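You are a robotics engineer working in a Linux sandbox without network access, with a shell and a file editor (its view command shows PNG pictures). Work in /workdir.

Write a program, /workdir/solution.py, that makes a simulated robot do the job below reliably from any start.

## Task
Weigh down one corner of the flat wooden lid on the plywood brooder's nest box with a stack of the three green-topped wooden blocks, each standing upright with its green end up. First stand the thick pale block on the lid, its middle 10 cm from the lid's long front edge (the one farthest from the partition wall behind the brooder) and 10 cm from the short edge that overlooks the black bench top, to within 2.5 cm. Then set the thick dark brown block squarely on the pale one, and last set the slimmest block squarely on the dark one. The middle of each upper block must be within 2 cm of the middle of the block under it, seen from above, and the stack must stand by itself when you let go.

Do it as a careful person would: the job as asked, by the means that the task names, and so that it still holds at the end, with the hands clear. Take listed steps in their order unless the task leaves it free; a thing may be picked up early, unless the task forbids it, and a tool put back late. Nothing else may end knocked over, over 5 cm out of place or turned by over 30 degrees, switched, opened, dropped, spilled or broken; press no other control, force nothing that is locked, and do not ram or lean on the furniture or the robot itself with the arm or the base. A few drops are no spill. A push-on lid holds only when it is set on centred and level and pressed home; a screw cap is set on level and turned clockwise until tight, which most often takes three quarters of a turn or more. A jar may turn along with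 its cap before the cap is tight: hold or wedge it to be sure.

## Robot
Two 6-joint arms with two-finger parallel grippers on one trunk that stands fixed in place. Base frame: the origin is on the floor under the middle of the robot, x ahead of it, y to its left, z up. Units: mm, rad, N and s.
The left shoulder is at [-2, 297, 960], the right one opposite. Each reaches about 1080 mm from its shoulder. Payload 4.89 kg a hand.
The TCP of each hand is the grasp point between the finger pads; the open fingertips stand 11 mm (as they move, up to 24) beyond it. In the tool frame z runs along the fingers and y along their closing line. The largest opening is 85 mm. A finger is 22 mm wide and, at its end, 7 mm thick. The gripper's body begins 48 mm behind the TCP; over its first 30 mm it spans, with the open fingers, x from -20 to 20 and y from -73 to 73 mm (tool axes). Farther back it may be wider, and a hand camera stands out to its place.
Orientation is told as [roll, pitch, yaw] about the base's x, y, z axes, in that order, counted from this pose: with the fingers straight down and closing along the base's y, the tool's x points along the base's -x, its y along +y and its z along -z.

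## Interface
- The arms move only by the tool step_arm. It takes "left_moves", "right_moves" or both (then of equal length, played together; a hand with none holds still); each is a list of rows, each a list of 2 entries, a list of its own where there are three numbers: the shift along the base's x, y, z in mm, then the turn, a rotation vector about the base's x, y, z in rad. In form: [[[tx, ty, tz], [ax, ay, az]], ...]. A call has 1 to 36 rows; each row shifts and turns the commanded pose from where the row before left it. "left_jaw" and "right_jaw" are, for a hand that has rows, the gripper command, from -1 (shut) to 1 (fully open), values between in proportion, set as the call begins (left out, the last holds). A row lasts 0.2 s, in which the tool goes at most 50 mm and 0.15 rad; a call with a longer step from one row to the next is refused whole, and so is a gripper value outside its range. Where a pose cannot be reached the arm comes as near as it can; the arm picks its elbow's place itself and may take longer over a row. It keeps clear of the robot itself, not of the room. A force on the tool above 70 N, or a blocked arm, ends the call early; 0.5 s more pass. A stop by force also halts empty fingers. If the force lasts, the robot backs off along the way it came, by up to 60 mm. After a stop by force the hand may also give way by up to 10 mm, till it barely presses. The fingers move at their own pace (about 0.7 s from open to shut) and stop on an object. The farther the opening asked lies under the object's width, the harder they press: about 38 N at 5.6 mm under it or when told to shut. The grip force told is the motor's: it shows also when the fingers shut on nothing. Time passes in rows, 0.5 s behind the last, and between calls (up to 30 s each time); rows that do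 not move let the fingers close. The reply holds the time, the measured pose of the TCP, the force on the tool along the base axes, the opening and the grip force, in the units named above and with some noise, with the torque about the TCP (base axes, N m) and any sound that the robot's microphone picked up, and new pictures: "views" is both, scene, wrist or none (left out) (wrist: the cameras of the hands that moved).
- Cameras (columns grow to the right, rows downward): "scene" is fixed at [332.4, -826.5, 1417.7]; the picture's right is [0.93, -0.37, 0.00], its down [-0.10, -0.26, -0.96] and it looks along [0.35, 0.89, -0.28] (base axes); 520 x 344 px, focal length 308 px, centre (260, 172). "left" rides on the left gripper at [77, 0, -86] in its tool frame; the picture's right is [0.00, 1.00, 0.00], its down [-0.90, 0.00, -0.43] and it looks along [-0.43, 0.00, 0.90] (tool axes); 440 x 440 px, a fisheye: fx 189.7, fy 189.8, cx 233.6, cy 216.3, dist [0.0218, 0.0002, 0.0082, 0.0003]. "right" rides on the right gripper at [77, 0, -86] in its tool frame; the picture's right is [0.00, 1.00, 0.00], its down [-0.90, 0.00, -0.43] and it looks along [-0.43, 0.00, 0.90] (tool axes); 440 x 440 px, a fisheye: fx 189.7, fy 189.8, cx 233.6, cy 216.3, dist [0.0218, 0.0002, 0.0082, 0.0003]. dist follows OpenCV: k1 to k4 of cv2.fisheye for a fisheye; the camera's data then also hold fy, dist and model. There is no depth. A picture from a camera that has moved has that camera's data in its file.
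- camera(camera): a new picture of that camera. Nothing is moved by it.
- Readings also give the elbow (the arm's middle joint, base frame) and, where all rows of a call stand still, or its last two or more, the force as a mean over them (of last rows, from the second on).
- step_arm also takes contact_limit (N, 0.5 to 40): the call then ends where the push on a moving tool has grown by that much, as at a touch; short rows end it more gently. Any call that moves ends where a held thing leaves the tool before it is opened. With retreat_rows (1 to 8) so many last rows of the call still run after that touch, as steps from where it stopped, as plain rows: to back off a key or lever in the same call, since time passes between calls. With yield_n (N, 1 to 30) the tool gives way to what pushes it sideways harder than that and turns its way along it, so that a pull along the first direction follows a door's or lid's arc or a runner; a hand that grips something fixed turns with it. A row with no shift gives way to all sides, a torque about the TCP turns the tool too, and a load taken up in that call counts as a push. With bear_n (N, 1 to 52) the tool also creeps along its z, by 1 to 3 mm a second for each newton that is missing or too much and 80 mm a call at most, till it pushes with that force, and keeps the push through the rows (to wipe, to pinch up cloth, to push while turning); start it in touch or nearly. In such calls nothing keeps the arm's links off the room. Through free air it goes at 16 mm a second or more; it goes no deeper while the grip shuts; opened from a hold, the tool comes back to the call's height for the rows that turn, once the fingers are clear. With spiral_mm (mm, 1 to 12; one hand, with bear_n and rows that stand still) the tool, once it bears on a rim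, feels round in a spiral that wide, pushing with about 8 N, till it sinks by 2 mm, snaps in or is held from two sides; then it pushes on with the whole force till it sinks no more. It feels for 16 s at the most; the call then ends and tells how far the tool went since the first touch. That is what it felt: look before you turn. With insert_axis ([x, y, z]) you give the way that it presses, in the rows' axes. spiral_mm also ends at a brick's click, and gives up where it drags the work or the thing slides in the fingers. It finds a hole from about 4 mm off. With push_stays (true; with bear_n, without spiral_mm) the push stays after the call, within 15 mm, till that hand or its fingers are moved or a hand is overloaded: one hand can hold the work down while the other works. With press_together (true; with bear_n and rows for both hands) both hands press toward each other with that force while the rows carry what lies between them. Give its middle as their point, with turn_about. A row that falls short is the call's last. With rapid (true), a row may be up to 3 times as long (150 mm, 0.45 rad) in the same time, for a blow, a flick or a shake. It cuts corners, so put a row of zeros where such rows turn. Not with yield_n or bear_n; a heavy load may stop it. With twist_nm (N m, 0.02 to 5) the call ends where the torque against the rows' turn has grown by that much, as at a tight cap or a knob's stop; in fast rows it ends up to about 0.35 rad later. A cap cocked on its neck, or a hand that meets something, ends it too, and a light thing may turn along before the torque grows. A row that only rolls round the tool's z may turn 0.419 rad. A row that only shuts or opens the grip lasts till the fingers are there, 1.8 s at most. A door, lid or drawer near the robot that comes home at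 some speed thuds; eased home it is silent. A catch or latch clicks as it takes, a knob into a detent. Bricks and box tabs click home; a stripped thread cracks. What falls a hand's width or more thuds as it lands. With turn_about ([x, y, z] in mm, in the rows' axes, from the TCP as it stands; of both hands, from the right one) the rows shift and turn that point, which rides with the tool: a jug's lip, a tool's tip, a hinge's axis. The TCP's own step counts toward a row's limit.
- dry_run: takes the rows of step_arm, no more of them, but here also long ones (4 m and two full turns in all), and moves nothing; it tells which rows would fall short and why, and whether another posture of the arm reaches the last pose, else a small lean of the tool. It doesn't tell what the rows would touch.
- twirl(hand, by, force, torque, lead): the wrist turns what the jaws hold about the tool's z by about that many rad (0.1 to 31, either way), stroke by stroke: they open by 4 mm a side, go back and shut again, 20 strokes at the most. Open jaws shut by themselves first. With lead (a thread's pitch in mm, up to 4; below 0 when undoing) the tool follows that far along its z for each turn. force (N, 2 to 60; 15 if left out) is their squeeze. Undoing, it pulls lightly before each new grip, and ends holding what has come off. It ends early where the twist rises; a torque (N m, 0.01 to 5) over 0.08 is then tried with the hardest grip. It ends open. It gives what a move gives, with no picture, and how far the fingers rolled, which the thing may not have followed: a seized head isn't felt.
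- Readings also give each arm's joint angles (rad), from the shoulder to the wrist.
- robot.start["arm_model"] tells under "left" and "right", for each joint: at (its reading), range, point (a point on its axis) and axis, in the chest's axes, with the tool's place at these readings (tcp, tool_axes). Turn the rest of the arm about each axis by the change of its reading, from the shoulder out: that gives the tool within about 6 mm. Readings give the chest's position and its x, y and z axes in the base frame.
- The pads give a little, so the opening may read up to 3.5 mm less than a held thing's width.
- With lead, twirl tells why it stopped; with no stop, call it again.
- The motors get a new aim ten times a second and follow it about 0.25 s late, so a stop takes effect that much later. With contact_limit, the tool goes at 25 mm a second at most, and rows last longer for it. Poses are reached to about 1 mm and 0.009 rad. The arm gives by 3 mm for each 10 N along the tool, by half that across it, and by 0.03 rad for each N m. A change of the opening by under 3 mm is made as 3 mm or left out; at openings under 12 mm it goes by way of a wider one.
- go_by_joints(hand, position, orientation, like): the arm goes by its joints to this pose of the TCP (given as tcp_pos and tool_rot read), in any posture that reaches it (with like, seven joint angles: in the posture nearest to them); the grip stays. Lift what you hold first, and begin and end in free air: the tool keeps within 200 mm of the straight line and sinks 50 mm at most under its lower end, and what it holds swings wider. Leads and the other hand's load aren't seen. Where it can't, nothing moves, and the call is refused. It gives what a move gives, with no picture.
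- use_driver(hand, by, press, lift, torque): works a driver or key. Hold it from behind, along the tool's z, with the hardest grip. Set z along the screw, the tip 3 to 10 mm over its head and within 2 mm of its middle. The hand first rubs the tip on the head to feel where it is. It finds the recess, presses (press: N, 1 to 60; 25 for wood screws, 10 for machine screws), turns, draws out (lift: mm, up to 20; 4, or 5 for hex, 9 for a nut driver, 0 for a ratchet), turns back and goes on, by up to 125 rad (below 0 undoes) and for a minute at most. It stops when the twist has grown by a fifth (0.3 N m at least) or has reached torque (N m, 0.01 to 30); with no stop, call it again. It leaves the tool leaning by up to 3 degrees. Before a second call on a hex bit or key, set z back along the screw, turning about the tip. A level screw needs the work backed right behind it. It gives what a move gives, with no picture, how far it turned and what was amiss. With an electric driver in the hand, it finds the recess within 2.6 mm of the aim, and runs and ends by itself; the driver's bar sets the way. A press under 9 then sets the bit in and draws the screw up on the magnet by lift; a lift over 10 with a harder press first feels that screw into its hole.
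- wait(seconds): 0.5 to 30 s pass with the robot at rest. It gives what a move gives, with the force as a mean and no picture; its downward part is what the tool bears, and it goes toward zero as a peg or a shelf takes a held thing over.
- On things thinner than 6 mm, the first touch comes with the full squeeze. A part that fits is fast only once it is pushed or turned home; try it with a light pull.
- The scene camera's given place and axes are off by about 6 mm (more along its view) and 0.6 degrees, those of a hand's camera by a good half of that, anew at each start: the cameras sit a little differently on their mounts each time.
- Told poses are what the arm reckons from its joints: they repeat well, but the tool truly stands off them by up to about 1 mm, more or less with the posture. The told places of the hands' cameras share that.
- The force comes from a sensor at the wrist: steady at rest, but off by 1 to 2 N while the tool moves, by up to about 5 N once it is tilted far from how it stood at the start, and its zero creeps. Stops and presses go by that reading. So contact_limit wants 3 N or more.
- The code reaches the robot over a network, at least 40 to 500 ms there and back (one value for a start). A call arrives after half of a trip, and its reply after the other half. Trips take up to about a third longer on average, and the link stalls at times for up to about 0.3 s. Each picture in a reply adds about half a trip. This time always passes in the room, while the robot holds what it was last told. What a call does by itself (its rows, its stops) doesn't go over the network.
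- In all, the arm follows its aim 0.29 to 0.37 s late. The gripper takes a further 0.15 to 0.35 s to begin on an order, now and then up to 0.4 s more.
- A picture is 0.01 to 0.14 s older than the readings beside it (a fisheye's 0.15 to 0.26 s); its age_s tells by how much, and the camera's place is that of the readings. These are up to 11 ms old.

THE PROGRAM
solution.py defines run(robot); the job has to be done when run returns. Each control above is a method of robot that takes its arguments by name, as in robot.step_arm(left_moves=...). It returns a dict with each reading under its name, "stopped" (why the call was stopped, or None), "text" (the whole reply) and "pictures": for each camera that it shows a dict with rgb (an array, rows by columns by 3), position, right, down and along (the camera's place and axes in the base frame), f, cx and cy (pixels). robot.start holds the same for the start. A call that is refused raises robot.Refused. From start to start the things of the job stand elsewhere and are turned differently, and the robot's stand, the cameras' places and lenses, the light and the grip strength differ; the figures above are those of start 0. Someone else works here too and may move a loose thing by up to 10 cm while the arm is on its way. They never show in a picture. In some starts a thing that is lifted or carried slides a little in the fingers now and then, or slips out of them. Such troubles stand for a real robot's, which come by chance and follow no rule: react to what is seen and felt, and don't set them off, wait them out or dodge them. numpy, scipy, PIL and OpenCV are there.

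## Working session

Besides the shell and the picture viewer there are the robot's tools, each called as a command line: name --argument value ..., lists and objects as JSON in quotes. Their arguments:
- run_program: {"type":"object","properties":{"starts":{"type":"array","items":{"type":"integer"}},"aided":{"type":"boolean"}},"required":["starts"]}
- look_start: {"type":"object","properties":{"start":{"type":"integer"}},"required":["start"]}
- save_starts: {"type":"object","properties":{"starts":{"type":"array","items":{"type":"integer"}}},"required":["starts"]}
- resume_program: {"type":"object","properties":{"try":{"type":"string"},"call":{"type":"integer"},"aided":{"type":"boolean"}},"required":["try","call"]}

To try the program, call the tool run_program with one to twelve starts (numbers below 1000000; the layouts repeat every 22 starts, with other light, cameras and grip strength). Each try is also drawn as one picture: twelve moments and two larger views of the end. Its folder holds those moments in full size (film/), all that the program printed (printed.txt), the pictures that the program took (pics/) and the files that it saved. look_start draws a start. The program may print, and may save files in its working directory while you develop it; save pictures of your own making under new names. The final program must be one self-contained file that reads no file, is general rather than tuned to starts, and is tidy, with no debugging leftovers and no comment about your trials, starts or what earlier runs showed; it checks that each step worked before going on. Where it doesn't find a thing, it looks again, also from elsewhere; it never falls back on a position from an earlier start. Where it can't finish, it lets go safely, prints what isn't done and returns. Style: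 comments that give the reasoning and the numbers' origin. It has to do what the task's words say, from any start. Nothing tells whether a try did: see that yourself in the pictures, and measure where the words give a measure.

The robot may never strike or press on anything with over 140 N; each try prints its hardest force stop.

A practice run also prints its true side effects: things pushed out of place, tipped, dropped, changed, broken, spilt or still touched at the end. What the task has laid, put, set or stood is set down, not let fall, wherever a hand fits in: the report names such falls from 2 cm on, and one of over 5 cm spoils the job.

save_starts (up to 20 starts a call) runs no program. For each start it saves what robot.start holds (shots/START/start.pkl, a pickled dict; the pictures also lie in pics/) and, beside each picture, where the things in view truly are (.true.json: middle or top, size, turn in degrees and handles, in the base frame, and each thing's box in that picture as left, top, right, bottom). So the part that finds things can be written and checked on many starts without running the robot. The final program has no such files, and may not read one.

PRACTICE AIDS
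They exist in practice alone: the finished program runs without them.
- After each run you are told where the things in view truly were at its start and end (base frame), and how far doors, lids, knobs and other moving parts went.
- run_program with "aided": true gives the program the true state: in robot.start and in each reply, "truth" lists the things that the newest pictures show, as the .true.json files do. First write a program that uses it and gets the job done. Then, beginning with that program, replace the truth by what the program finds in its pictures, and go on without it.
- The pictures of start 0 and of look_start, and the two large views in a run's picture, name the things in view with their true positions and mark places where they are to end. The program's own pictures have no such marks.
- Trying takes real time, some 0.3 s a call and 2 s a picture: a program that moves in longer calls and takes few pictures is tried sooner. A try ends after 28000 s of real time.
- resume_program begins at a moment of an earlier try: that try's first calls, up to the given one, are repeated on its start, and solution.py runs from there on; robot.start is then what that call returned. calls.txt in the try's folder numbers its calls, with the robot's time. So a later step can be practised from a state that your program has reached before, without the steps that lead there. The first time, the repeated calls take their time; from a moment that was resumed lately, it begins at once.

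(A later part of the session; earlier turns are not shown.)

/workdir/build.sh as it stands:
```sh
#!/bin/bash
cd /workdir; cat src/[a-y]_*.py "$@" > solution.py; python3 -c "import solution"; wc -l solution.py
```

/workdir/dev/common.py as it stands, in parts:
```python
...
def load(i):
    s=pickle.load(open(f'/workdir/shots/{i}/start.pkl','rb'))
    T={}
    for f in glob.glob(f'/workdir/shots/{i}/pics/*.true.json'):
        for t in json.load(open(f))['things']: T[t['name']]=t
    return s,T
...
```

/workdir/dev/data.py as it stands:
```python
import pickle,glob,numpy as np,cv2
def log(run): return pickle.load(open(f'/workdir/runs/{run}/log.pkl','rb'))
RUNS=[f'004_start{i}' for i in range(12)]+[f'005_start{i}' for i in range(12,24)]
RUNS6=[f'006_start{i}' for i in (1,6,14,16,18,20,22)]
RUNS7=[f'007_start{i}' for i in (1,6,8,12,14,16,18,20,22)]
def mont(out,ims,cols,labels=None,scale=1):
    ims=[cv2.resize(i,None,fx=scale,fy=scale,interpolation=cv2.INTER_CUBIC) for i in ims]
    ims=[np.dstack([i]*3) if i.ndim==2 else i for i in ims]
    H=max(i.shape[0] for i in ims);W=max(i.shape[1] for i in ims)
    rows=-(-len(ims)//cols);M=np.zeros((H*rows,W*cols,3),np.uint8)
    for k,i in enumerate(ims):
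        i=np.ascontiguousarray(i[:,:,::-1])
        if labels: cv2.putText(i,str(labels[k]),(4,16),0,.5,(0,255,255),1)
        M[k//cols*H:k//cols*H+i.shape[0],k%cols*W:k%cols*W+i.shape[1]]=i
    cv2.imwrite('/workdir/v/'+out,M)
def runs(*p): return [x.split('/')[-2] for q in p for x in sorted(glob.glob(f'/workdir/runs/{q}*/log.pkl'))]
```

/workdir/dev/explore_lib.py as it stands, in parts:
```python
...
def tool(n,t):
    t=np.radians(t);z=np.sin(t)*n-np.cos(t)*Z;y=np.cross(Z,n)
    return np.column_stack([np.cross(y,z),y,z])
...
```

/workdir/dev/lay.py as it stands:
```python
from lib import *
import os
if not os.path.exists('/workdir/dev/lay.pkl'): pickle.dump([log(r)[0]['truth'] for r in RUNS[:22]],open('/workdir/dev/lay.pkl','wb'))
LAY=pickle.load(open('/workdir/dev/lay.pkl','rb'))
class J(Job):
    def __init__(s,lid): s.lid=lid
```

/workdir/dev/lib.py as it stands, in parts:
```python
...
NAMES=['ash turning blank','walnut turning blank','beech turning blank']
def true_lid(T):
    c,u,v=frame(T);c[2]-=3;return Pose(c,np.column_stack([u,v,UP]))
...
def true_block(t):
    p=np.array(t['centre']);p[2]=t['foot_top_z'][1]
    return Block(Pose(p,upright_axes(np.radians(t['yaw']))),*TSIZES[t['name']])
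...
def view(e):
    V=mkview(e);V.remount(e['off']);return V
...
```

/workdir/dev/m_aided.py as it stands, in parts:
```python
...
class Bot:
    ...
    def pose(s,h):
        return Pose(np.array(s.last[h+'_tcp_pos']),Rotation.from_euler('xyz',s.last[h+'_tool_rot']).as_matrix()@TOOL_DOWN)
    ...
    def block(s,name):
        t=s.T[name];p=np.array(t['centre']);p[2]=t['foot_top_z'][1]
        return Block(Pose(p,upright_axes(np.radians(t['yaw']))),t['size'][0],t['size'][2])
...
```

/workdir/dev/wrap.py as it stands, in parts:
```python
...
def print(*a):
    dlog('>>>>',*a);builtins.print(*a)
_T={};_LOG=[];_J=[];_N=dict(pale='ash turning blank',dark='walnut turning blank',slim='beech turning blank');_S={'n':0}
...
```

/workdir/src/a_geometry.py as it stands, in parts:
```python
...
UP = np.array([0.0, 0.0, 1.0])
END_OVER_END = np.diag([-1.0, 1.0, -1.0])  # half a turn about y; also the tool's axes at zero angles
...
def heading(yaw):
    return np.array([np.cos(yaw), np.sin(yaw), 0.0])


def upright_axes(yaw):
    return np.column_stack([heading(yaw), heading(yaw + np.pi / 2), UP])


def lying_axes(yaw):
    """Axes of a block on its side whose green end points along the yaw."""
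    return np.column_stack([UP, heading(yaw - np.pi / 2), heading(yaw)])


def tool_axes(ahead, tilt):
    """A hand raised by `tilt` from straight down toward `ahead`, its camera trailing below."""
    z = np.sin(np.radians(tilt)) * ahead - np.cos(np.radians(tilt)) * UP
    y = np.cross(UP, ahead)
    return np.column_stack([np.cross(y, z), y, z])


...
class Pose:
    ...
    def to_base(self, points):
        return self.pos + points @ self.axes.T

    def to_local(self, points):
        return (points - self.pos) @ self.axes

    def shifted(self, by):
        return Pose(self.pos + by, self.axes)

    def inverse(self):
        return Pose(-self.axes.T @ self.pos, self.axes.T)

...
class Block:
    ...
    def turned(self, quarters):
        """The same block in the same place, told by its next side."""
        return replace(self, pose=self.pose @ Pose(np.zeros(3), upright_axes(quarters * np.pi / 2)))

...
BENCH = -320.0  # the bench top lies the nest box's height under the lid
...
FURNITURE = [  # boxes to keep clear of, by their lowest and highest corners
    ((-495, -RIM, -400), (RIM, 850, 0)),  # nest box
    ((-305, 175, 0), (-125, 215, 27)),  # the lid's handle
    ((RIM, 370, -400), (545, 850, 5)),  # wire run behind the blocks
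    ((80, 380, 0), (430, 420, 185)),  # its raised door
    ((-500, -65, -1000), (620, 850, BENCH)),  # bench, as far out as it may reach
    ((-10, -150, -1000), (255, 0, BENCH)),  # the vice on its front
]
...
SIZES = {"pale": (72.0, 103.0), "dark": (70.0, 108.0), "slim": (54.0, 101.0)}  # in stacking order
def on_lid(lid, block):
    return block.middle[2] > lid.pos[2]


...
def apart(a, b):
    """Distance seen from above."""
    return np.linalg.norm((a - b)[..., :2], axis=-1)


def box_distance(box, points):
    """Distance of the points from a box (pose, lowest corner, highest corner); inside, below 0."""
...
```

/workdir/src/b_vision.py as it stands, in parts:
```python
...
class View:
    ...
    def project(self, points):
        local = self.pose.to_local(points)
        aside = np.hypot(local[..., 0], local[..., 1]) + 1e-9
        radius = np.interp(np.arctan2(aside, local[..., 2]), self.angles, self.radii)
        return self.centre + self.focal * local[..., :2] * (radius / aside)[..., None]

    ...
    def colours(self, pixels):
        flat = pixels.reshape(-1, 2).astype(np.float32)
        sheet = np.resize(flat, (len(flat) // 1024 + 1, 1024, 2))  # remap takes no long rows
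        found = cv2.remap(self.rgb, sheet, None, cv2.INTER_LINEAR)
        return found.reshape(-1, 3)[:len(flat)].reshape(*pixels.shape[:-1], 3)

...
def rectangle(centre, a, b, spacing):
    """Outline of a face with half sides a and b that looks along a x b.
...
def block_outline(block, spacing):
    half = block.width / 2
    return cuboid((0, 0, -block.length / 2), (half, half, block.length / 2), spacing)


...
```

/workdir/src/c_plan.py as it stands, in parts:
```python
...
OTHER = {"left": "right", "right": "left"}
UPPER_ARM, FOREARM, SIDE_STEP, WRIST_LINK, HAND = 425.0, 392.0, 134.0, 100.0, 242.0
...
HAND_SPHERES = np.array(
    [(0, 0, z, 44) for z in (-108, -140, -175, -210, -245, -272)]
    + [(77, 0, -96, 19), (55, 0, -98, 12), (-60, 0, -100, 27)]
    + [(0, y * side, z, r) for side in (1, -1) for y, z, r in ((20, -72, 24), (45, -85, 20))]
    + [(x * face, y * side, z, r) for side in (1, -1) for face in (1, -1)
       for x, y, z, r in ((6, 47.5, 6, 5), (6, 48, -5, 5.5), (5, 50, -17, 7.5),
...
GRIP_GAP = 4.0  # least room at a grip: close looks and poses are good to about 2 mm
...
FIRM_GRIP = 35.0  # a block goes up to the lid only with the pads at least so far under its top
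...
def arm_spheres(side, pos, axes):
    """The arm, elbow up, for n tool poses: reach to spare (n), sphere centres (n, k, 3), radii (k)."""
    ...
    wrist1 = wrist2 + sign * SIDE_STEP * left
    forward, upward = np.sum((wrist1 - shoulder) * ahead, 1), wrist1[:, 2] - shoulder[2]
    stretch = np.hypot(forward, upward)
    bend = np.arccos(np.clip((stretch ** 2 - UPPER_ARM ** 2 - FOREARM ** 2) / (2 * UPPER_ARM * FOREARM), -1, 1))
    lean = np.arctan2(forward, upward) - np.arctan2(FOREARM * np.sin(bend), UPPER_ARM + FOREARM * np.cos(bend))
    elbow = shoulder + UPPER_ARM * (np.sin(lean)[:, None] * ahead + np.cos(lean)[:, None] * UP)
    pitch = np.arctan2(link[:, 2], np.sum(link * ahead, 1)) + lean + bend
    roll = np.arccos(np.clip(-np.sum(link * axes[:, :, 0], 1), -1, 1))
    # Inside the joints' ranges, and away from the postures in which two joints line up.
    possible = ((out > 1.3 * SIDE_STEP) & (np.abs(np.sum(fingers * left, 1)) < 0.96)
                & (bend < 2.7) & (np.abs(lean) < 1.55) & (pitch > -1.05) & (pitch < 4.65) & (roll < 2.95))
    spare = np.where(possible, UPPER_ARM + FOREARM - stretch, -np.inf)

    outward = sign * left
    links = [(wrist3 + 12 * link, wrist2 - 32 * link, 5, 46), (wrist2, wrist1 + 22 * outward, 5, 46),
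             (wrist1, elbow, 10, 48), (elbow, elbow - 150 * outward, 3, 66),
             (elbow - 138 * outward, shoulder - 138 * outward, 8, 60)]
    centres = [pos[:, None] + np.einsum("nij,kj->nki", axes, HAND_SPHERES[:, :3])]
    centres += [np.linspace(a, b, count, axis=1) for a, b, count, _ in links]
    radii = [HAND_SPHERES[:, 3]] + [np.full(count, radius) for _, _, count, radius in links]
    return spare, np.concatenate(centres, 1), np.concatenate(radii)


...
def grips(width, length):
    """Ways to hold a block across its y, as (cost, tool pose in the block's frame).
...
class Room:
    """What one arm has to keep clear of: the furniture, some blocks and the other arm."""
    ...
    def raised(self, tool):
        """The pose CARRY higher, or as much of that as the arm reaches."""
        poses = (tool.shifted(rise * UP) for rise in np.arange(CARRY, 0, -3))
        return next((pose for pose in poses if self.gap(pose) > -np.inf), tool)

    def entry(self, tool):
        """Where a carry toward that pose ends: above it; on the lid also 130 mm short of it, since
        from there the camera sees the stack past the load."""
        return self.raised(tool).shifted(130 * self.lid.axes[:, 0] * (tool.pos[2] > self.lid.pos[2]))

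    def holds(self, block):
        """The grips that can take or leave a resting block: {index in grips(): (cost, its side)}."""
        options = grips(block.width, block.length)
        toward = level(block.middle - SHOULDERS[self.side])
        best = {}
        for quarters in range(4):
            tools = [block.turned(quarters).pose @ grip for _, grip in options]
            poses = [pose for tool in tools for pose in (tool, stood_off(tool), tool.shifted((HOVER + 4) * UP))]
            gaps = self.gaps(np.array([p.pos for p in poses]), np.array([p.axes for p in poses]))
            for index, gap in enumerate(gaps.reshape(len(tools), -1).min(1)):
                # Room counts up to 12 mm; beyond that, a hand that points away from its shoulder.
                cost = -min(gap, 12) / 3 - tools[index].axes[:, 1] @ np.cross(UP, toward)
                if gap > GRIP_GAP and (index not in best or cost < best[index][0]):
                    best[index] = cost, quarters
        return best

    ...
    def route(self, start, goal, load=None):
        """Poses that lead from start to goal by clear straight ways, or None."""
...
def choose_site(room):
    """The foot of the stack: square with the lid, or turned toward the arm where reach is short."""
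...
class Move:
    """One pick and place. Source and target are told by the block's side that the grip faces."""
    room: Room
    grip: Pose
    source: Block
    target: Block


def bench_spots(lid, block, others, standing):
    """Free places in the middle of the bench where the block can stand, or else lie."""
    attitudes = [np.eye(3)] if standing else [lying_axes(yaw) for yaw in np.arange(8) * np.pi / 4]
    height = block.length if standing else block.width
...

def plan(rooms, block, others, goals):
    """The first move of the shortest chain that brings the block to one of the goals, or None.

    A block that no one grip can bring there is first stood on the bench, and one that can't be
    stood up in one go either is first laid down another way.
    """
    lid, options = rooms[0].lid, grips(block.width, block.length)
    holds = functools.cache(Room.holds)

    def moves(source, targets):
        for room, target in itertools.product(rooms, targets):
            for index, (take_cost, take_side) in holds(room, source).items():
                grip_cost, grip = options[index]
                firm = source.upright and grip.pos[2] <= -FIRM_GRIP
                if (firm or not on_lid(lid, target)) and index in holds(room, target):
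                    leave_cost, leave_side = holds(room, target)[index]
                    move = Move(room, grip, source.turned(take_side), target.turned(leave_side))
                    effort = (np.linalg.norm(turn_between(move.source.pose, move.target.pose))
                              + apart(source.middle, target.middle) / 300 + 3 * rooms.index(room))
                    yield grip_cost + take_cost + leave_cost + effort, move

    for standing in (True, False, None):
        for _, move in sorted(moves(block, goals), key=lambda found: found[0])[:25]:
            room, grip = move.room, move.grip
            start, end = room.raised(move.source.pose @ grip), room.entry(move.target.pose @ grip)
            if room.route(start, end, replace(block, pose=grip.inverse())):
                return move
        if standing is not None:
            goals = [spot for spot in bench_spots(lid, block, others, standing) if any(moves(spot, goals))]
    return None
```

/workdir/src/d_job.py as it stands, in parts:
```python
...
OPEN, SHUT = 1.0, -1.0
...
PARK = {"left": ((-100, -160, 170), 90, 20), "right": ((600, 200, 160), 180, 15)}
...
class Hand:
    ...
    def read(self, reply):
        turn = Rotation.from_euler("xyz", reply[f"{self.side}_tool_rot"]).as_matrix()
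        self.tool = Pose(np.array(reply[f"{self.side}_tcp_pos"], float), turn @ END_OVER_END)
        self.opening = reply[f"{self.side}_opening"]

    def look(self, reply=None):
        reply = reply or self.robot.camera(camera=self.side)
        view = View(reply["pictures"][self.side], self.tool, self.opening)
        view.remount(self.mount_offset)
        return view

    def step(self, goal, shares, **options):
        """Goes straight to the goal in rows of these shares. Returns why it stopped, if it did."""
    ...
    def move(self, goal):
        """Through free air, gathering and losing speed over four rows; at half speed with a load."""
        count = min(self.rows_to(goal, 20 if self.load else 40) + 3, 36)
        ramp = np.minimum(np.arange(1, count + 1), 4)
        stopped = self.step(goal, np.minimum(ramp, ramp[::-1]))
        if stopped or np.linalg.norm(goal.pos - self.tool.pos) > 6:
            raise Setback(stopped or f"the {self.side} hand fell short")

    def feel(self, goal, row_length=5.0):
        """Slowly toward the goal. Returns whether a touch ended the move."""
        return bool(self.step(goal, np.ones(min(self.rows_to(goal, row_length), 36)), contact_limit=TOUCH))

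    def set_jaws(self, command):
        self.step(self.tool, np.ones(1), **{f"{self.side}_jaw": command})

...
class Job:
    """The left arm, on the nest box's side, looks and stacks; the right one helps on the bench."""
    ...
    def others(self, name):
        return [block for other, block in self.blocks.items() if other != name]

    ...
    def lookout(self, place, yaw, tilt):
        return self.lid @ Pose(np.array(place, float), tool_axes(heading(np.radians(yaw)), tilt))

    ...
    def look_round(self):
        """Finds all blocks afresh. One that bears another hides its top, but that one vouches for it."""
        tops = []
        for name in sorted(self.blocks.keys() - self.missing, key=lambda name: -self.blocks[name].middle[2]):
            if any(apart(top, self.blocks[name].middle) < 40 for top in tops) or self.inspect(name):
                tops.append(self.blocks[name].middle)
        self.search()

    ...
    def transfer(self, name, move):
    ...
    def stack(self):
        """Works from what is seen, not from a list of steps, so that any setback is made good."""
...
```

```bash
cd /workdir && for s in 0 4 6; do grep -h PROBE runs/012_start$s/log.txt | sed '/a10/,$d'; done | sed -e 's/PROBE //' -e 's/  */ /g' -e 's/\.0\b//g' -e 's/the force on.*/F/' -e 's/the arm was //' -e 's/on some.*//' -e 's/; the comm.*//' -e 's/n_[a-z]* //g' | sort -V;  grep -h -B3 XX runs/012*/log.txt | cut -c1-200
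```

```text
2 gap -7.6 [ 0.2 1 -0.1] 0.96 -0.27 [ 17 -17 0] F
2 gap -8.4 [-0.7 0.7 0.2] 0.83 -0.47 [ 17 -17 0] F
3 gap -14.9 [ 0.5 0.9 0.2] 0.88 0.46 [ 17 -17 0] 
5 gap -18.4 [-0.7 0.7 -0.3] 0.92 0.40 [ 17 -17 0] 
5 gap -18.6 [ 0.7 -0.7 -0.2] 0.50 0.85 [ 17 36 0] 
5 gap -19.2 [ 0.5 -0.4 -0.8] 0.47 0.86 [ 17 18 -81] 
6 gap -5.6 [ 0.9 0 0.5] 0.29 -0.05 [-52 -17 0] F
6 gap -5.9 [ 0.9 -0 0.5] -0.13 0.00 [-55 41 0] F
6 gap -14.4 [ 0.6 0.8 -0.1] 0.72 0.68 [ 17 -17 -42] F
8 gap -21.2 [-1 -0 0] 0.79 0.55 [ 17 -17 -48] 
8 gap -23.8 [-0.9 0.3 -0] 0.43 0.89 [ 17 49 -99] 
8 gap -24.1 [-0.9 -0.2 0.4] 0.45 -0.89 [-210 -17 -138] 
a0 gap -20.2 [ 0 1 -0] 0.73 -0.66 [-88 -17 -39] 
a0 gap -23.2 [-0.2 1 -0] 0.85 0.40 [ 17 -17 -12] 
a0 gap -24.5 [ 0.7 0.6 -0.3] 0.99 0.12 [ 17 -17 0] 
a4 gap -14 [-0.1 -0.6 0.8] 0.59 -0.44 [-16 -17 0] 
a4 gap -18.7 [ 1 0 0.1] 0.04 0.00 [-10 67 0] 
a4 gap -18.7 [-0.6 -0.4 0.7] 0.88 -0.36 [ 17 -17 0] 
a9 gap -16.5 [-0.6 0.4 0.6] 0.28 0.65 [ 17 39 0] 
a9 gap -16.7 [ 0.2 -1 0.2] 0.37 0.44 [ 17 3 0] 
a9 gap -17.6 [-0.7 -0.7 -0.2] 0.36 0.78 [17 -7 0] 
PROBE 12 gap -19.5 n_tool [-0.8 -0.5 -0.1] n_fore 0.87 n_out -0.14 [ 17.0 -17.0   0.0] 
run/run/_probe l 591.2 [ -44.0 -123.0   23.0]  F [-1.0, -1.2, -2.5] o 85.2 
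_probe/travel/move l 594.2 [ -32.0 -127.0   91.0]  F [-1.7, 0.4, -2.1] o 85.2 ['left hand out of reach, approached as far as the arm can']
XX the left hand fell short
--
run/run/_probe l 262.2 [ 132.0   30.0 -275.0]  F [0.5, 0.9, 0.7] o 85.2 
_probe/travel/move l 265.7 [ 132.0   30.0   76.0]  F [0.4, 0.3, 1.3] o 85.2 
_probe/travel/move l 269.9 [-200.0  -91.0   77.0]  F [0.2, 1.1, 2.2] o 85.2 ['left hand out of reach, approached as far as the arm can']
XX the left hand fell short
--
run/run/_probe l 382.1 [ 186.0  189.0 -105.0]  F [1.5, 0.1, 0.9] o 85.1 
_probe/travel/move l 385.9 [ 186.0  189.0   46.0]  F [1.4, 0.1, 0.5] o 85.1 
_probe/travel/move l 390.7 [ -57.0 -109.0  146.0]  F [-0.1, -1.3, -0.3] o 85.1 ['left hand out of reach, approached as far as the arm can']
XX the left hand fell short
```

```bash
cd /workdir && cat > dev/peek.py <<'E'

def run(robot):
    s=robot.start
    print([l for l in s['text'].split('\n') if 'right' not in l and 'chest' not in l and 'force' not in l and 'torque' not in l])
    h=Hand(robot,'left');sp,c,r=arm_spheres('left',h.tool.pos[None],h.tool.axes[None]);print(sp,c[0,len(HAND_SPHERES)+23].round())
E
./build.sh dev/peek.py
```

```text
1200 solution.py
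```

resume_program --try "012_start4" --call 70

```text
start 4: the program ran to its end; ended at 270 s after 0 calls; force stops 0; side effects: none; picture: runs/013_start4/film.png
truly, at the start (base frame, mm): ash turning blank middle [705.0, -70.0, 929.0], turned -134.0 degrees; nest box lid middle [982.0, 194.0, 1203.0], turned -134.0 degrees; walnut turning blank middle [618.0, -160.0, 931.0], turned -134.0 degrees; beech turning blank middle [535.0, -247.0, 928.0], turned -134.0 degrees
truly, at the end (base frame, mm): ash turning blank middle [705.0, -70.0, 929.0], turned -134.0 degrees; nest box lid middle [1013.0, 191.0, 1203.0], turned -136.0 degrees; walnut turning blank middle [618.0, -160.0, 931.0], turned -134.0 degrees; beech turning blank middle [535.0, -247.0, 928.0], turned -134.0 degrees; brooder door bolt middle [718.0, -354.0, 1113.0], slid to 0.0 (shut 0.0, open 22.0); brooder door middle [797.0, -305.0, 1235.0], slid to 199.4 (shut 0.0, open 250.0)
truly, parts that move: brooder door slides from 0 (shut) to 250 (open) mm: 199.4 at the start, 199.4 to 199.4 on the way, 199.4 at the end; brooder door bolt slides from 0 (shut) to 22 (open) mm: 0 at the start, 0 to 0 on the way, 0 at the end; vice jaw slides from 0 (shut) to 100 (open) mm: 96 at the start, 96 to 96 on the way, 96 at the end; vice handle turns from 0 (shut) to 4500 (open) degrees: 4320 at the start, 4320 to 4320 on the way, 4320 at the end
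['t: 269.9', 'left_tcp_pos: [748.6, 368.5, 1274.4]', 'left_tool_rot: [-0.143, 1.08, -1.923]', 'left_opening: 85.2', 'left_joint angles: [0.192, 0.482, 0.0, 0.96, 1.442, 2.656, -1.648]', 'left_elbow: [252.2, 376.0, 1336.9]', "left hand out of reach, approached as far as the arm can: row 17 (row 17: the arm would meet the robot's body; short by 4.0 mm and 0.017 rad)", "left joints allow a turn about the tool's z of: [0.0, -2.094]", 'hardest press of base, trunk or arm so far: 58 N']
[91.73126645] [ 228.  247. 1336.]
```

resume_program --try "012_start6" --call 100

```text
start 6: the program ran to its end; ended at 391 s after 0 calls; force stops 0; side effects: none; picture: runs/014_start6/film.png
truly, at the start (base frame, mm): ash turning blank middle [672.0, -36.0, 925.0], turned -135.0 degrees; nest box lid middle [954.0, 222.0, 1199.0], turned -135.0 degrees; walnut turning blank middle [583.0, -124.0, 927.0], turned -135.0 degrees; beech turning blank middle [498.0, -209.0, 924.0], turned -135.0 degrees
truly, at the end (base frame, mm): ash turning blank middle [672.0, -36.0, 925.0], turned -135.0 degrees; nest box lid middle [970.0, 223.0, 1199.0], turned -136.0 degrees; walnut turning blank middle [583.0, -124.0, 927.0], turned -135.0 degrees; beech turning blank middle [498.0, -209.0, 924.0], turned -135.0 degrees; brooder door bolt middle [672.0, -320.0, 1109.0], slid to 0.0 (shut 0.0, open 22.0); brooder door middle [752.0, -272.0, 1230.0], slid to 199.4 (shut 0.0, open 250.0)
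truly, parts that move: brooder door slides from 0 (shut) to 250 (open) mm: 199.4 at the start, 199.4 to 199.4 on the way, 199.4 at the end; brooder door bolt slides from 0 (shut) to 22 (open) mm: 0 at the start, 0 to 0 on the way, 0 at the end; vice jaw slides from 0 (shut) to 100 (open) mm: 96 at the start, 96 to 96 on the way, 96 at the end; vice handle turns from 0 (shut) to 4500 (open) degrees: 4320 at the start, 4320 to 4320 on the way, 4320 at the end
['t: 390.7', 'left_tcp_pos: [609.2, 309.9, 1339.0]', 'left_tool_rot: [1.184, 0.005, -0.142]', 'left_opening: 85.1', 'left_joint angles: [0.351, 0.326, 0.0, 0.949, 0.803, 2.704, 0.508]', 'left_elbow: [185.9, 367.2, 1363.1]', "left hand out of reach, approached as far as the arm can: row 20 (row 20: the arm would meet the robot's body; short by 12.0 mm and 0.052 rad)", "left joints allow a turn about the tool's z of: [1.92, 0.0]", 'hardest press of base, trunk or arm so far: 74 N', 'stops so far: 4']
[90.49860268] [ 141.  244. 1363.]
```

resume_program --try "012_start0" --call 146

```text
start 0: the program ran to its end; ended at 594 s after 0 calls; force stops 0; side effects: none; picture: runs/015_start0/film.png
truly, at the start (base frame, mm): ash turning blank middle [675.0, -117.0, 936.0], turned -141.0 degrees; nest box lid middle [984.0, 109.0, 1210.0], turned -141.0 degrees; walnut turning blank middle [578.0, -195.0, 938.0], turned -141.0 degrees; beech turning blank middle [484.0, -270.0, 935.0], turned -141.0 degrees
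truly, at the end (base frame, mm): ash turning blank middle [675.0, -117.0, 936.0], turned -141.0 degrees; nest box lid middle [998.0, 107.0, 1210.0], turned -142.0 degrees; walnut turning blank middle [578.0, -195.0, 938.0], turned -141.0 degrees; beech turning blank middle [484.0, -270.0, 935.0], turned -141.0 degrees; brooder door bolt middle [644.0, -402.0, 1120.0], slid to 0.0 (shut 0.0, open 22.0); brooder door middle [728.0, -362.0, 1241.0], slid to 199.4 (shut 0.0, open 250.0)
truly, parts that move: brooder door slides from 0 (shut) to 250 (open) mm: 199.4 at the start, 199.4 to 199.4 on the way, 199.4 at the end; brooder door bolt slides from 0 (shut) to 22 (open) mm: 0 at the start, 0 to 0 on the way, 0 at the end; vice jaw slides from 0 (shut) to 100 (open) mm: 96 at the start, 96 to 96 on the way, 96 at the end; vice handle turns from 0 (shut) to 4500 (open) degrees: 4320 at the start, 4320 to 4320 on the way, 4320 at the end
['t: 594.2', 'left_tcp_pos: [622.3, 237.3, 1296.5]', 'left_tool_rot: [0.813, -0.688, 0.059]', 'left_opening: 85.2', 'left_joint angles: [0.435, 0.209, 0.0, 1.255, 1.538, 2.58, 0.759]', 'left_elbow: [137.0, 377.0, 1376.0]', "left hand out of reach, approached as far as the arm can: row 9 (row 9: the arm would meet the robot's body; short by 6.0 mm and 0.052 rad)", "left joints allow a turn about the tool's z of: [2.967, -0.175]", 'hardest press of base, trunk or arm so far: 79 N', 'stops so far: 6']
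[155.80434013] [  81.  258. 1376.]
```

```bash
cd /workdir/dev && export OMP_NUM_THREADS=1 OPENBLAS_NUM_THREADS=1 && cat > t18.py <<'E'
from lib import *
seen=set()
for r in runs('004','005','009','010','012'):
    n=int(r[9:])%22
    if n in seen: continue
    L=log(r);T=L[-1]['truth']
    if 'vice jaw' in T:
        seen.add(n);TL=true_lid(L[0]['truth']);t=T['vice jaw']
        print(r,TL.to_local(np.array(t['centre'])).round(),t['size'],np.array(t['foot_top_z'])-TL.pos[2],round(t['yaw']-T['nest box lid']['yaw']))
E
python3 t18.py
```

```text
Traceback (most recent call last):
  File "/workdir/dev/t18.py", line 9, in <module>
    print(r,TL.to_local(np.array(t['centre'])).round(),t['size'],np.array(t['foot_top_z'])-TL.pos[2],round(t['yaw']-T['nest box lid']['yaw']))
                                                       ~^^^^^^^^
KeyError: 'size'
```

```bash
cd /workdir/dev && export OMP_NUM_THREADS=1 OPENBLAS_NUM_THREADS=1 && cat > t19.py <<'E'
from lib import *
def ortho(V,lid,f,ra,rb,res=.5):
    A,B=np.meshgrid(np.arange(*ra,res),np.arange(rb[1],rb[0],-res));im=V.colours(V.project(lid.to_base(np.stack(f(A,B),-1))))
    im=np.ascontiguousarray((255*(im/255)**.6).astype(np.uint8))
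    for x in range(-400,700,50):
        i=int((x-ra[0])/res);j=int((rb[1]-x)/res)
        if 0<=i<im.shape[1]: im[::6,i]=(0,255,255);cv2.putText(im,str(x),(i,10),0,.4,(0,255,255))
        if 0<=j<im.shape[0]: im[j,::6]=(0,255,255);cv2.putText(im,str(x),(0,j),0,.4,(0,255,255))
    return im
L=log('011_start51');lid=Pose(*L[-1]['lid'])
e=[e for e in L if e['tag']=='search' and abs(lid.to_local(e['tool'][0])[0]-380)<8][0]
e2=[e for e in L if e['cam']=='right'][-1]
ims=[ortho(view(e),lid,lambda a,b:(a,0*a+385,b),(0,600),(-340,-200)),ortho(view(e),lid,lambda a,b:(a,b,0*a-320),(0,600),(320,450)),ortho(view(e2),lid,lambda a,b:(a,b,0*a-320),(0,600),(320,450))]
mont('a.png',ims,1)
E
python3 t19.py
```

```text
(no output)
```

View /workdir/v/a.png

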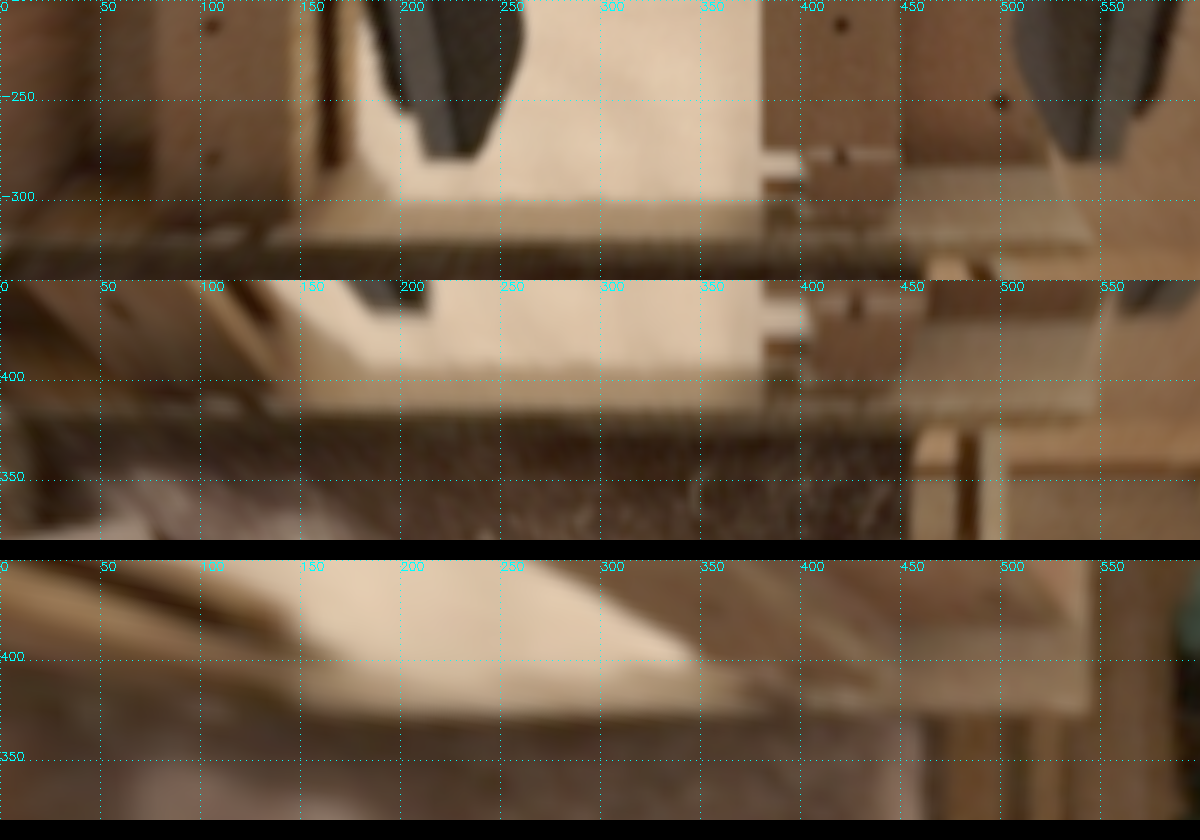

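```bash
cd /workdir && export OMP_NUM_THREADS=1 OPENBLAS_NUM_THREADS=1 && cp -r src src_011 && sed -i "s/t\['size'\]/[v for k,v in t.items() if k not in('name','centre','box','foot_top_z')][:2]/" dev/t18.py && (cd dev; python3 t18.py | cut -c1-150) ; python3 - <<'E'
import re
p='/workdir/src/c_plan.py';s=open(p).read()
s=s.replace('''    [(0, 0, z, 44) for z in (-108, -140, -175, -210, -245, -272)]''','''    [(0, 0, z, 41) for z in (-105, -135, -165, -195, -225, -250, -275)]''')
s=s.replace('''    # Inside the joints' ranges, and away from the postures in which two joints line up.
    possible = ((out > 1.3 * SIDE_STEP) & (np.abs(np.sum(fingers * left, 1)) < 0.96)
''','''    # Inside the joints' ranges, away from the postures in which two joints line up, and with the
    # hand not so far outward that it folds against the forearm.
    outward = sign * left
    fold = np.sum(fingers * outward, 1)
    possible = ((out > 1.3 * SIDE_STEP) & (fold > -0.96) & (fold < 0.8)
''')
s=s.replace('''    outward = sign * left
    links = [(wrist3 + 12 * link, wrist2 - 32 * link, 5, 46), (wrist2, wrist1 + 22 * outward, 5, 46),
             (wrist1, elbow, 10, 48), (elbow, elbow - 150 * outward, 3, 66),
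             (elbow - 138 * outward, shoulder - 138 * outward, 8, 60)]''','''    # Each link's ends, its number of spheres and their radius, which takes in the joint housings.
    links = [(wrist3 + 12 * link, wrist2 - 28 * link, 6, 42), (wrist2, wrist1, 5, 42),
             (wrist1, elbow, 10, 67), (elbow, elbow - 150 * outward, 3, 72),
             (elbow - 138 * outward, shoulder - 138 * outward, 8, 72)]''')
i=s.index('def plan(')
s=s[:i]+'''def plan(rooms, block, others, goals):
    """The first move of the shortest chain that brings the block to one of the goals, or None.

    A block that no one grip can bring there is first stood on the bench, and one that can't be
    stood up in one go either is first laid down another way, twice at most.
    """
    lid, options = rooms[0].lid, grips(block.width, block.length)
    # A block never ends just where it is aimed, so a stop on the way needs some room to spare.
    holds = functools.cache(lambda room, place: room.holds(place, GRIP_GAP + 3 * (place in stops)))
    stops, stages = [], [dict.fromkeys(goals, 0.0)]  # stages[n]: places n moves from a goal, with costs

    def moves(source, stage):
        found = []
        for room, (target, cost) in itertools.product(rooms, stages[stage].items()):
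            for index, (take_cost, take_side) in holds(room, source).items():
                grip_cost, grip = options[index]
                firm = source.upright and grip.pos[2] <= -FIRM_GRIP
                if (firm or not on_lid(lid, target)) and index in holds(room, target):
                    leave_cost, leave_side = holds(room, target)[index]
                    turn = 3 - np.sum(take_side.pose.axes * leave_side.pose.axes)  # 0 to 4
                    effort = turn + apart(source.middle, target.middle) / 300 + 3 * rooms.index(room)
                    found.append((cost + grip_cost + take_cost + leave_cost + effort, target,
                                  Move(room, grip, take_side, leave_side)))
        return sorted(found, key=lambda option: option[0])

    @functools.cache
    def first_move(source, stage):
        onward = (move for _, target, move in moves(source, stage) if not stage or first_move(target, stage - 1))
        return next((move for move in itertools.islice(onward, 12) if move.has_way()), None)

    for standing in (True, False, False):
        if move := first_move(block, len(stages) - 1):
            return move
        if len(stages) < 3:
            stops += bench_spots(lid, block, others, standing)
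        stages.append({stop: found[0][0] for stop in stops if (found := moves(stop, len(stages) - 1))})
    return first_move(block, len(stages) - 1)

'''
s=s.replace('''    source: Block
    target: Block
''','''    source: Block
    target: Block

    def has_way(self):
        start, end = self.room.raised(self.source.pose @ self.grip), self.room.entry(self.target.pose @ self.grip)
        return self.room.route(start, end, replace(self.source, pose=self.grip.inverse())) is not None
''')
s=s.replace('''    def holds(self, block):
        """The grips that can take or leave a resting block: {index in grips(): (cost, its side)}."""''','''    def holds(self, block, least):
        """The grips that can take or leave a resting block with the least room or more.

        Returns {index in grips(): (cost, the block told by the side that the grip faces)}.
        """''')
s=s.replace('''        for quarters in range(4):
            tools = [block.turned(quarters).pose @ grip for _, grip in options]''','''        for side in map(block.turned, range(4)):
            tools = [side.pose @ grip for _, grip in options]''')
s=s.replace('''                if gap > GRIP_GAP and (index not in best or cost < best[index][0]):
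                    best[index] = cost, quarters''','''                if gap > least and (index not in best or cost < best[index][0]):
                    best[index] = cost, side''')
open(p,'w').write(s)
E
cd dev; python3 t11.py | cut -c1-170
```

```text
0  0.18 111 B111111 6:113[ 145  220]1:6 l t60 up60 1| 6:113[ 200  255]1:4 l t60 up60 1| L1111 6:113[ 200  255]1:2 l t60 up60 1| 1.0
1  -0.00 111 B111111 6:113[ 145  255]1:6 l t60 up60 1| 6:113[ 170  255]1:4 l t60 up60 1| L1111 6:113[ 170  255]1:2 l t60 up60 1| 0.8
2  0.18 111 B111111 6:113[ 145  255]1:6 l t60 up60 1| 6:113[ 170  255]1:4 l t60 up60 1| L1111 6:113[ 170  255]1:2 l t60 up60 1| 0.8
3  -0.00 111 B111111 6:113[ 145  220]1:6 l t60 up60 1| 6:113[ 200  255]1:4 l t60 up60 1| L1111 6:113[ 200  255]1:2 l t60 up60 1| 0.7
4  -0.00 111 B111111 6:113[ 145  220]1:6 l t60 up60 1| 6:113[ 200  255]1:4 l t60 up60 1| L1111 6:113[ 170  220]1:2 l t60 up60 1| 0.8
5  0.35 111 B111111 6:113[ 145  220]1:6 l t60 up60 1| 6:113[ 200  255]1:4 l t60 up60 1| L1111 6:113[ 200  255]1:2 l t60 up48 1| 0.8
6  -0.00 111 B111111 6:113[ 145  220]1:6 l t60 up60 1| 6:113[ 200  255]1:4 l t60 up60 1| L1111 6:113[ 200  255]1:2 l t60 up60 1| 0.8
7  -0.00 111 B111111 6:113[ 145  220]1:6 l t60 up60 1| 6:113[ 200  255]1:4 l t60 up60 1| L1111 6:113[ 200  255]1:2 l t60 up60 1| 0.8
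8  -0.00 111 B111111 6:113[ 145  220]1:6 l t60 up60 1| 6:113[ 200  255]1:4 l t60 up60 1| L1111 6:113[ 170  220]1:2 l t60 up60 1| 0.8
9  -0.00 111 B111111 6:113[ 145  220]1:6 l t60 up60 1| 6:113[ 170  255]1:4 l t60 up60 1| L1111 6:113[ 200  255]1:2 l t60 up60 1| 0.8
10 -0.00 111 B111111 6:113[ 145  255]1:6 l t60 up60 1| 6:113[ 170  255]1:4 l t60 up60 1| L1111 6:113[ 170  255]1:3 l t60 up60 1| 0.8
11 -0.00 111 B111111 6:113[ 145  220]1:6 l t60 up60 1| 6:113[ 200  255]1:4 l t60 up60 1| L1111 6:113[ 200  255]1:2 l t60 up60 1| 0.9
12 0.35 111 B111111 6:113[ 145  220]1:5 l t60 up60 1| 6:113[ 170  220]1:4 l t60 up60 1| LX111 6:113[ 170  220]1:2 l t60 up48 1| 0.9
13 -0.00 111 B111111 6:113[ 145  220]1:6 l t60 up60 1| 6:113[ 200  255]1:4 l t60 up60 1| L1111 6:113[ 200  255]1:2 l t60 up60 1| 0.8
14 -0.00 111 B111111 6:113[ 145  220]1:6 l t60 up60 1| 6:113[ 170  220]1:4 l t60 up60 1| L1111 6:113[ 170  220]1:2 l t60 up60 1| 0.8
15 -0.00 111 B111111 6:113[ 145  255]1:6 l t60 up60 1| 6:113[ 170  255]1:4 l t60 up60 1| L1111 6:113[ 170  255]1:2 l t60 up60 1| 0.7
16 -0.00 111 B111111 6:113[ 145  220]1:6 l t60 up60 1| 6:113[ 200  255]1:4 l t60 up60 1| L1111 6:113[ 200  255]1:2 l t60 up60 1| 0.9
17 -0.00 111 B111111 6:113[ 145  220]1:6 l t60 up60 1| 6:113[ 170  220]1:4 l t60 up60 1| L1111 6:113[ 170  220]1:2 l t60 up60 1| 0.9
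18 -0.00 111 B111111 6:113[ 145  255]1:6 l t60 up60 1| 6:113[ 170  255]1:4 l t60 up60 1| L1111 6:113[ 170  255]1:2 l t60 up60 1| 0.8
19 0.35 111 B111111 6:113[ 145  255]1:6 l t60 up60 1| 6:113[ 170  255]1:4 l t60 up60 1| L1111 6:113[ 170  255]1:2 l t60 up45 1| 0.8
20 0.18 111 B111111 6:113[ 145  220]1:6 l t60 up60 1| 6:113[ 170  255]1:4 l t60 up60 1| L1111 6:113[ 200  255]1:2 l t60 up60 1| 0.8
21 -0.00 111 B111111 6:113[ 145  220]1:6 l t60 up60 1| 6:113[ 170  255]1:4 l t60 up60 1| L1111 6:113[ 200  255]1:2 l t60 up60 1| 0.9Traceback (most recent call last):
  File "/workdir/dev/t18.py", line 9, in <module>
    print(r,TL.to_local(np.array(t['centre'])).round(),[v for k,v in t.items() if k not in('name','centre','box','foot_top_z')][:2],np.array(t['foot_top_z'])-TL.pos[2],round(t['yaw']-T['nest box lid']['yaw']))
                                                                                                                                             ~^^^^^^^^^^^^^^
KeyError: 'foot_top_z'
```

```bash
cd /workdir && export OMP_NUM_THREADS=1 OPENBLAS_NUM_THREADS=1 && sed -i 's/(wrist1, elbow, 10, 67)/(wrist1, elbow, 10, 70)/' src/c_plan.py && sed -i 's/((-10, -150, -1000), (255, 0, BENCH)),/((-10, -190, -1000), (255, 10, BENCH + 5)),/; s/((RIM, 370, -400), (545, 850, 5))/((RIM, 376, -400), (545, 850, 5))/' src/a_geometry.py && cd dev && cat > t20.py <<'E'
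from lay import *
import time,sys
rng=np.random.default_rng(int(sys.argv[1]))
def sample(lid,n,O):
    w,l=SIZES[n]
    while True:
        k=rng.choice(3,p=(.8,.15,.05));yaw=rng.uniform(0,6.28)
        ax=[lying_axes(yaw),upright_axes(yaw),upright_axes(yaw)@END_OVER_END][k];h=w if k==0 else l
        b=Block(lid@Pose(np.array([rng.uniform(40,330),rng.uniform(110,350),BENCH+h/2])+ax[:,2]*l/2,ax),w,l)
        pts=b.pose.to_base(block_outline(b,10)[0])
        if min(box_distance(x,pts).min() for x in [o.box for o in O]+[(lid,*FURNITURE[0]),(lid,*FURNITURE[2])])>3: return b,k,yaw
if __name__=='__main__':
  out=[];T0=time.time()
  while time.time()-T0<float(sys.argv[2]):
    i=rng.integers(22);T=LAY[i];lid=true_lid(T);j=J(lid);P={s:j.lookout(*PARK[s]) for s in PARK};q=rng.integers(3);n=list(SIZES)[q]
    O=[true_block(T[x]) for x in NAMES[q+1:]];b,k,yaw=sample(lid,n,O);site=choose_site(Room('left',lid,[],P['right']))
    goal=replace(b,pose=site.shifted(sum(l for _,l in list(SIZES.values())[:q+1])*UP));rooms=[Room(s,lid,O,P[OTHER[s]]) for s in P]
    t0=time.time();m=plan(rooms,b,O,[goal]);dt=time.time()-t0
    nh=sum(len(r.holds(b,4)) for r in rooms);nh0=sum(len(Room(s,lid,[],P[OTHER[s]]).holds(b,4)) for s in P)
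    res=('lid' if on_lid(lid,m.target) else 'stand' if m.target.upright else 'lie') if m else 'nochain' if nh else 'hemmed' if nh0 else 'nohold'
    out.append((i,n,k,lid.to_local(b.middle),yaw,res,dt,nh))
  pickle.dump(out,open(f'cov{sys.argv[1]}.pkl','wb'))
E
cat > t21.py <<'E'
from lib import *
import collections
out=pickle.load(open('cov0.pkl','rb'))+pickle.load(open('cov1.pkl','rb'))
print(collections.Counter((o[2],o[5]) for o in out));print({r:round(np.mean([o[6] for o in out if o[5]==r]),1) for r in {o[5] for o in out}})
im=np.full((600,800,3),255,np.uint8);C=dict(lid=(0,160,0),stand=(0,160,0),lie=(0,0,255),nochain=(255,140,0),hemmed=(200,0,200),nohold=(255,0,0))
f=lambda p:(int(p[0]*2),int((390-p[1])*2))
cv2.rectangle(im,f((17,376)),f((400,90)),(0,0,0))
for i,n,k,p,yaw,res,dt,nh in out:
    if k==0: cv2.arrowedLine(im,f(p-8*heading(yaw)),f(p+8*heading(yaw)),C[res],2,tipLength=.3)
    else: cv2.circle(im,f(p),6,C[res],2 if k==1 else -1)
mont('a.png',[im],1)
E
python3 t20.py 0 500 & python3 t20.py 1 500; wait; python3 t21.py
```

```text
Counter({(0, 'lie'): 104, (0, 'stand'): 77, (1, 'lid'): 25, (0, 'nohold'): 24, (1, 'stand'): 16, (2, 'lie'): 11, (0, 'nochain'): 3, (0, 'hemmed'): 3, (2, 'hemmed'): 2, (1, 'hemmed'): 2, (2, 'nohold'): 1, (1, 'nohold'): 1})
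{'nohold': np.float64(6.1), 'lie': np.float64(5.9), 'nochain': np.float64(1.9), 'lid': np.float64(0.2), 'stand': np.float64(0.9), 'hemmed': np.float64(2.7)}
```

View /workdir/v/a.png

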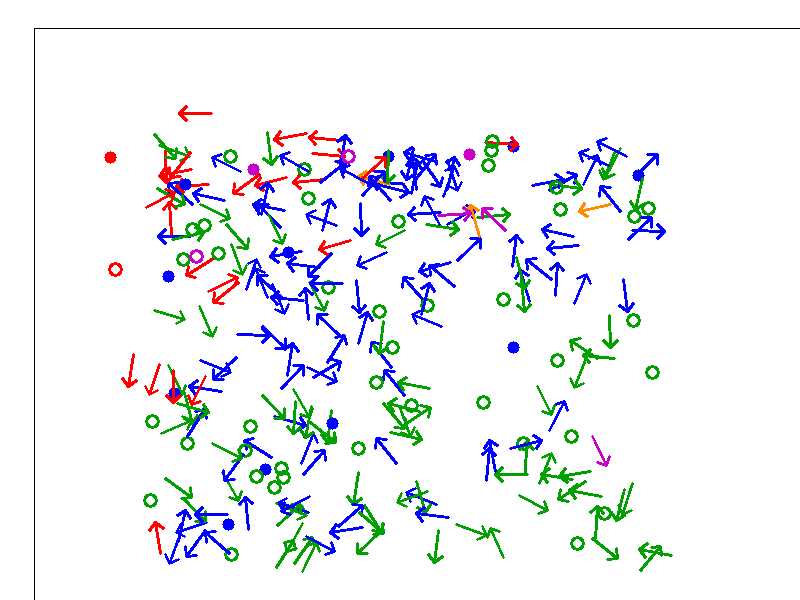

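```bash
cd /workdir && cat > dev/dragtest.py <<'E'

def _probe(s):
    s.look_round();hand=s.hands['left'];n='pale'
    def tr():
        hand.look();t=_T[_N[n]];return s.lid.to_local(np.array(t['centre'])),t['yaw'],t['tilt'],t['foot_top_z'][1]
    def drag(tilt,deep,d):
        p,y,_,top=tr();ax=s.lid.axes@tool_axes(heading(np.pi/2),tilt);c=s.lid.to_base(p);c[2]=top
        tool=Pose(c-ax@(11*(tilt>0),0,24),ax);d=s.lid.axes@d
        hand.move(tool.shifted(20*UP));t=hand.feel(tool.shifted(-12*UP),1.5);z=hand.tool.pos[2]-tool.pos[2]
        A=hand.tool.shifted(-deep*UP);hand.step(A,np.ones(2));st=hand.step(A.shifted(d),np.ones(12));f=s.robot.r.wait(seconds=.5)['left_wrist_force']
        hand.move(hand.tool.shifted(30*UP));q,y2,tl,_=tr();print('tilt',tilt,'deep',deep,'touch',t,round(z,1),'moved',(q-p).round(),round(y2-y),tl,(f@s.lid.axes).round(),st)
    hand.set_jaws(SHUT);hand.move(s.lookout((145,180,-120),90,30))
    drag(30,2,(0,30,0));drag(30,2,(0,-30,0));drag(30,4,(20,0,0));drag(30,4,(-20,0,0))
    hand.move(s.lookout((145,180,-100),90,30));hand.set_jaws(OPEN);s.look_round()
    rooms=[Room(side,s.lid,s.others(n),s.lookout(*PARK[OTHER[side]])) for side in s.hands]
    g=[x for x in bench_spots(s.lid,s.blocks[n],s.others(n),False) if x.pose.axes[:,2]@s.lid.axes[:,1]<-.9 and s.lid.to_local(x.middle)[0]<160]
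    s.transfer(n,plan(rooms,s.blocks[n],s.others(n),g))
    hand.set_jaws(SHUT);hand.move(s.lookout((150,190,-150),90,30))
    for tilt in (10,30,45):
        for deep in (2,5):
            drag(tilt,deep,(0,-30,0));drag(tilt,deep,(0,30,0))
        drag(tilt,3,(-25,0,0));drag(tilt,3,(25,0,0))
Job.stack=_probe
E
./build.sh dev/wrap.py dev/dragtest.py
```

```text
1292 solution.py
```

run_program --starts '[2,10]' --aided true

```text
start 2: the program ran to its end; ended at 49 s after 25 calls; force stops 0; side effects: none; picture: runs/016_start2/film.png
truly, at the start (base frame, mm): ash turning blank middle [745.0, 71.0, 933.0], turned -134.0 degrees; nest box lid middle [1022.0, 336.0, 1207.0], turned -134.0 degrees; walnut turning blank middle [659.0, -19.0, 935.0], turned -134.0 degrees; beech turning blank middle [576.0, -105.0, 931.0], turned -134.0 degrees
truly, at the end (base frame, mm): ash turning blank middle [745.0, 71.0, 933.0], turned -135.0 degrees; nest box lid middle [1022.0, 336.0, 1207.0], turned -134.0 degrees; walnut turning blank middle [659.0, -19.0, 935.0], turned -134.0 degrees; beech turning blank middle [576.0, -105.0, 931.0], turned -134.0 degrees; brooder door middle [823.0, -168.0, 1238.0], slid to 199.4 (shut 0.0, open 250.0); brooder door bolt middle [746.0, -220.0, 1117.0], slid to 0.0 (shut 0.0, open 22.0); vice jaw middle [636.0, 161.0, 822.0], slid to 96.0 (shut 0.0, open 100.0); plywood brooder middle [984.0, 9.0, 1199.0], turned -134.0 degrees; vice handle middle [619.0, 177.0, 748.0], turned to 4320.0 degrees (shut 0.0, open 4500.0); wire mesh cover middle [967.0, -325.0, 1202.0], turned -134.0 degrees
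truly, parts that move: brooder door slides from 0 (shut) to 250 (open) mm: 199.4 at the start, 199.4 to 199.4 on the way, 199.4 at the end; brooder door bolt slides from 0 (shut) to 22 (open) mm: 0 at the start, 0 to 0 on the way, 0 at the end; vice jaw slides from 0 (shut) to 100 (open) mm: 96 at the start, 96 to 96 on the way, 96 at the end; vice handle turns from 0 (shut) to 4500 (open) degrees: 4320 at the start, 4320 to 4320 on the way, 4320 at the end
Not done (the left hand fell short). Still to be stacked: pale, dark, slim.

start 10: the program ran to its end; ended at 48 s after 24 calls; force stops 0; side effects: none; picture: runs/016_start10/film.png
truly, at the start (base frame, mm): ash turning blank middle [668.0, 103.0, 924.0], turned -128.0 degrees; nest box lid middle [918.0, 393.0, 1198.0], turned -128.0 degrees; walnut turning blank middle [591.0, 5.0, 926.0], turned -128.0 degrees; beech turning blank middle [516.0, -89.0, 923.0], turned -128.0 degrees; brooder door middle [769.0, -128.0, 1229.0], slid to 199.4 (shut 0.0, open 250.0); brooder door bolt middle [697.0, -187.0, 1108.0], slid to 0.0 (shut 0.0, open 22.0)
truly, at the end (base frame, mm): ash turning blank middle [666.0, 105.0, 924.0], turned -128.0 degrees; nest box lid middle [922.0, 394.0, 1198.0], turned -129.0 degrees; walnut turning blank middle [591.0, 5.0, 926.0], turned -128.0 degrees; beech turning blank middle [516.0, -89.0, 923.0], turned -128.0 degrees; brooder door middle [770.0, -126.0, 1230.0], slid to 199.4 (shut 0.0, open 250.0); brooder door bolt middle [698.0, -185.0, 1108.0], slid to 0.0 (shut 0.0, open 22.0); vice jaw middle [562.0, 196.0, 813.0], slid to 96.0 (shut 0.0, open 100.0); plywood brooder middle [915.0, 66.0, 1190.0], turned -129.0 degrees; vice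 handle middle [544.0, 210.0, 739.0], turned to 4320.0 degrees (shut 0.0, open 4500.0); wire mesh cover middle [929.0, -270.0, 1194.0], turned -129.0 degrees
truly, parts that move: brooder door slides from 0 (shut) to 250 (open) mm: 199.4 at the start, 199.4 to 199.4 on the way, 199.4 at the end; brooder door bolt slides from 0 (shut) to 22 (open) mm: 0 at the start, 0 to 0 on the way, 0 at the end; vice jaw slides from 0 (shut) to 100 (open) mm: 96 at the start, 96 to 96 on the way, 96 at the end; vice handle turns from 0 (shut) to 4500 (open) degrees: 4320 at the start, 4320 to 4320 on the way, 4320 at the end
Not done (the left hand fell short). Still to be stacked: pale, dark, slim.
```

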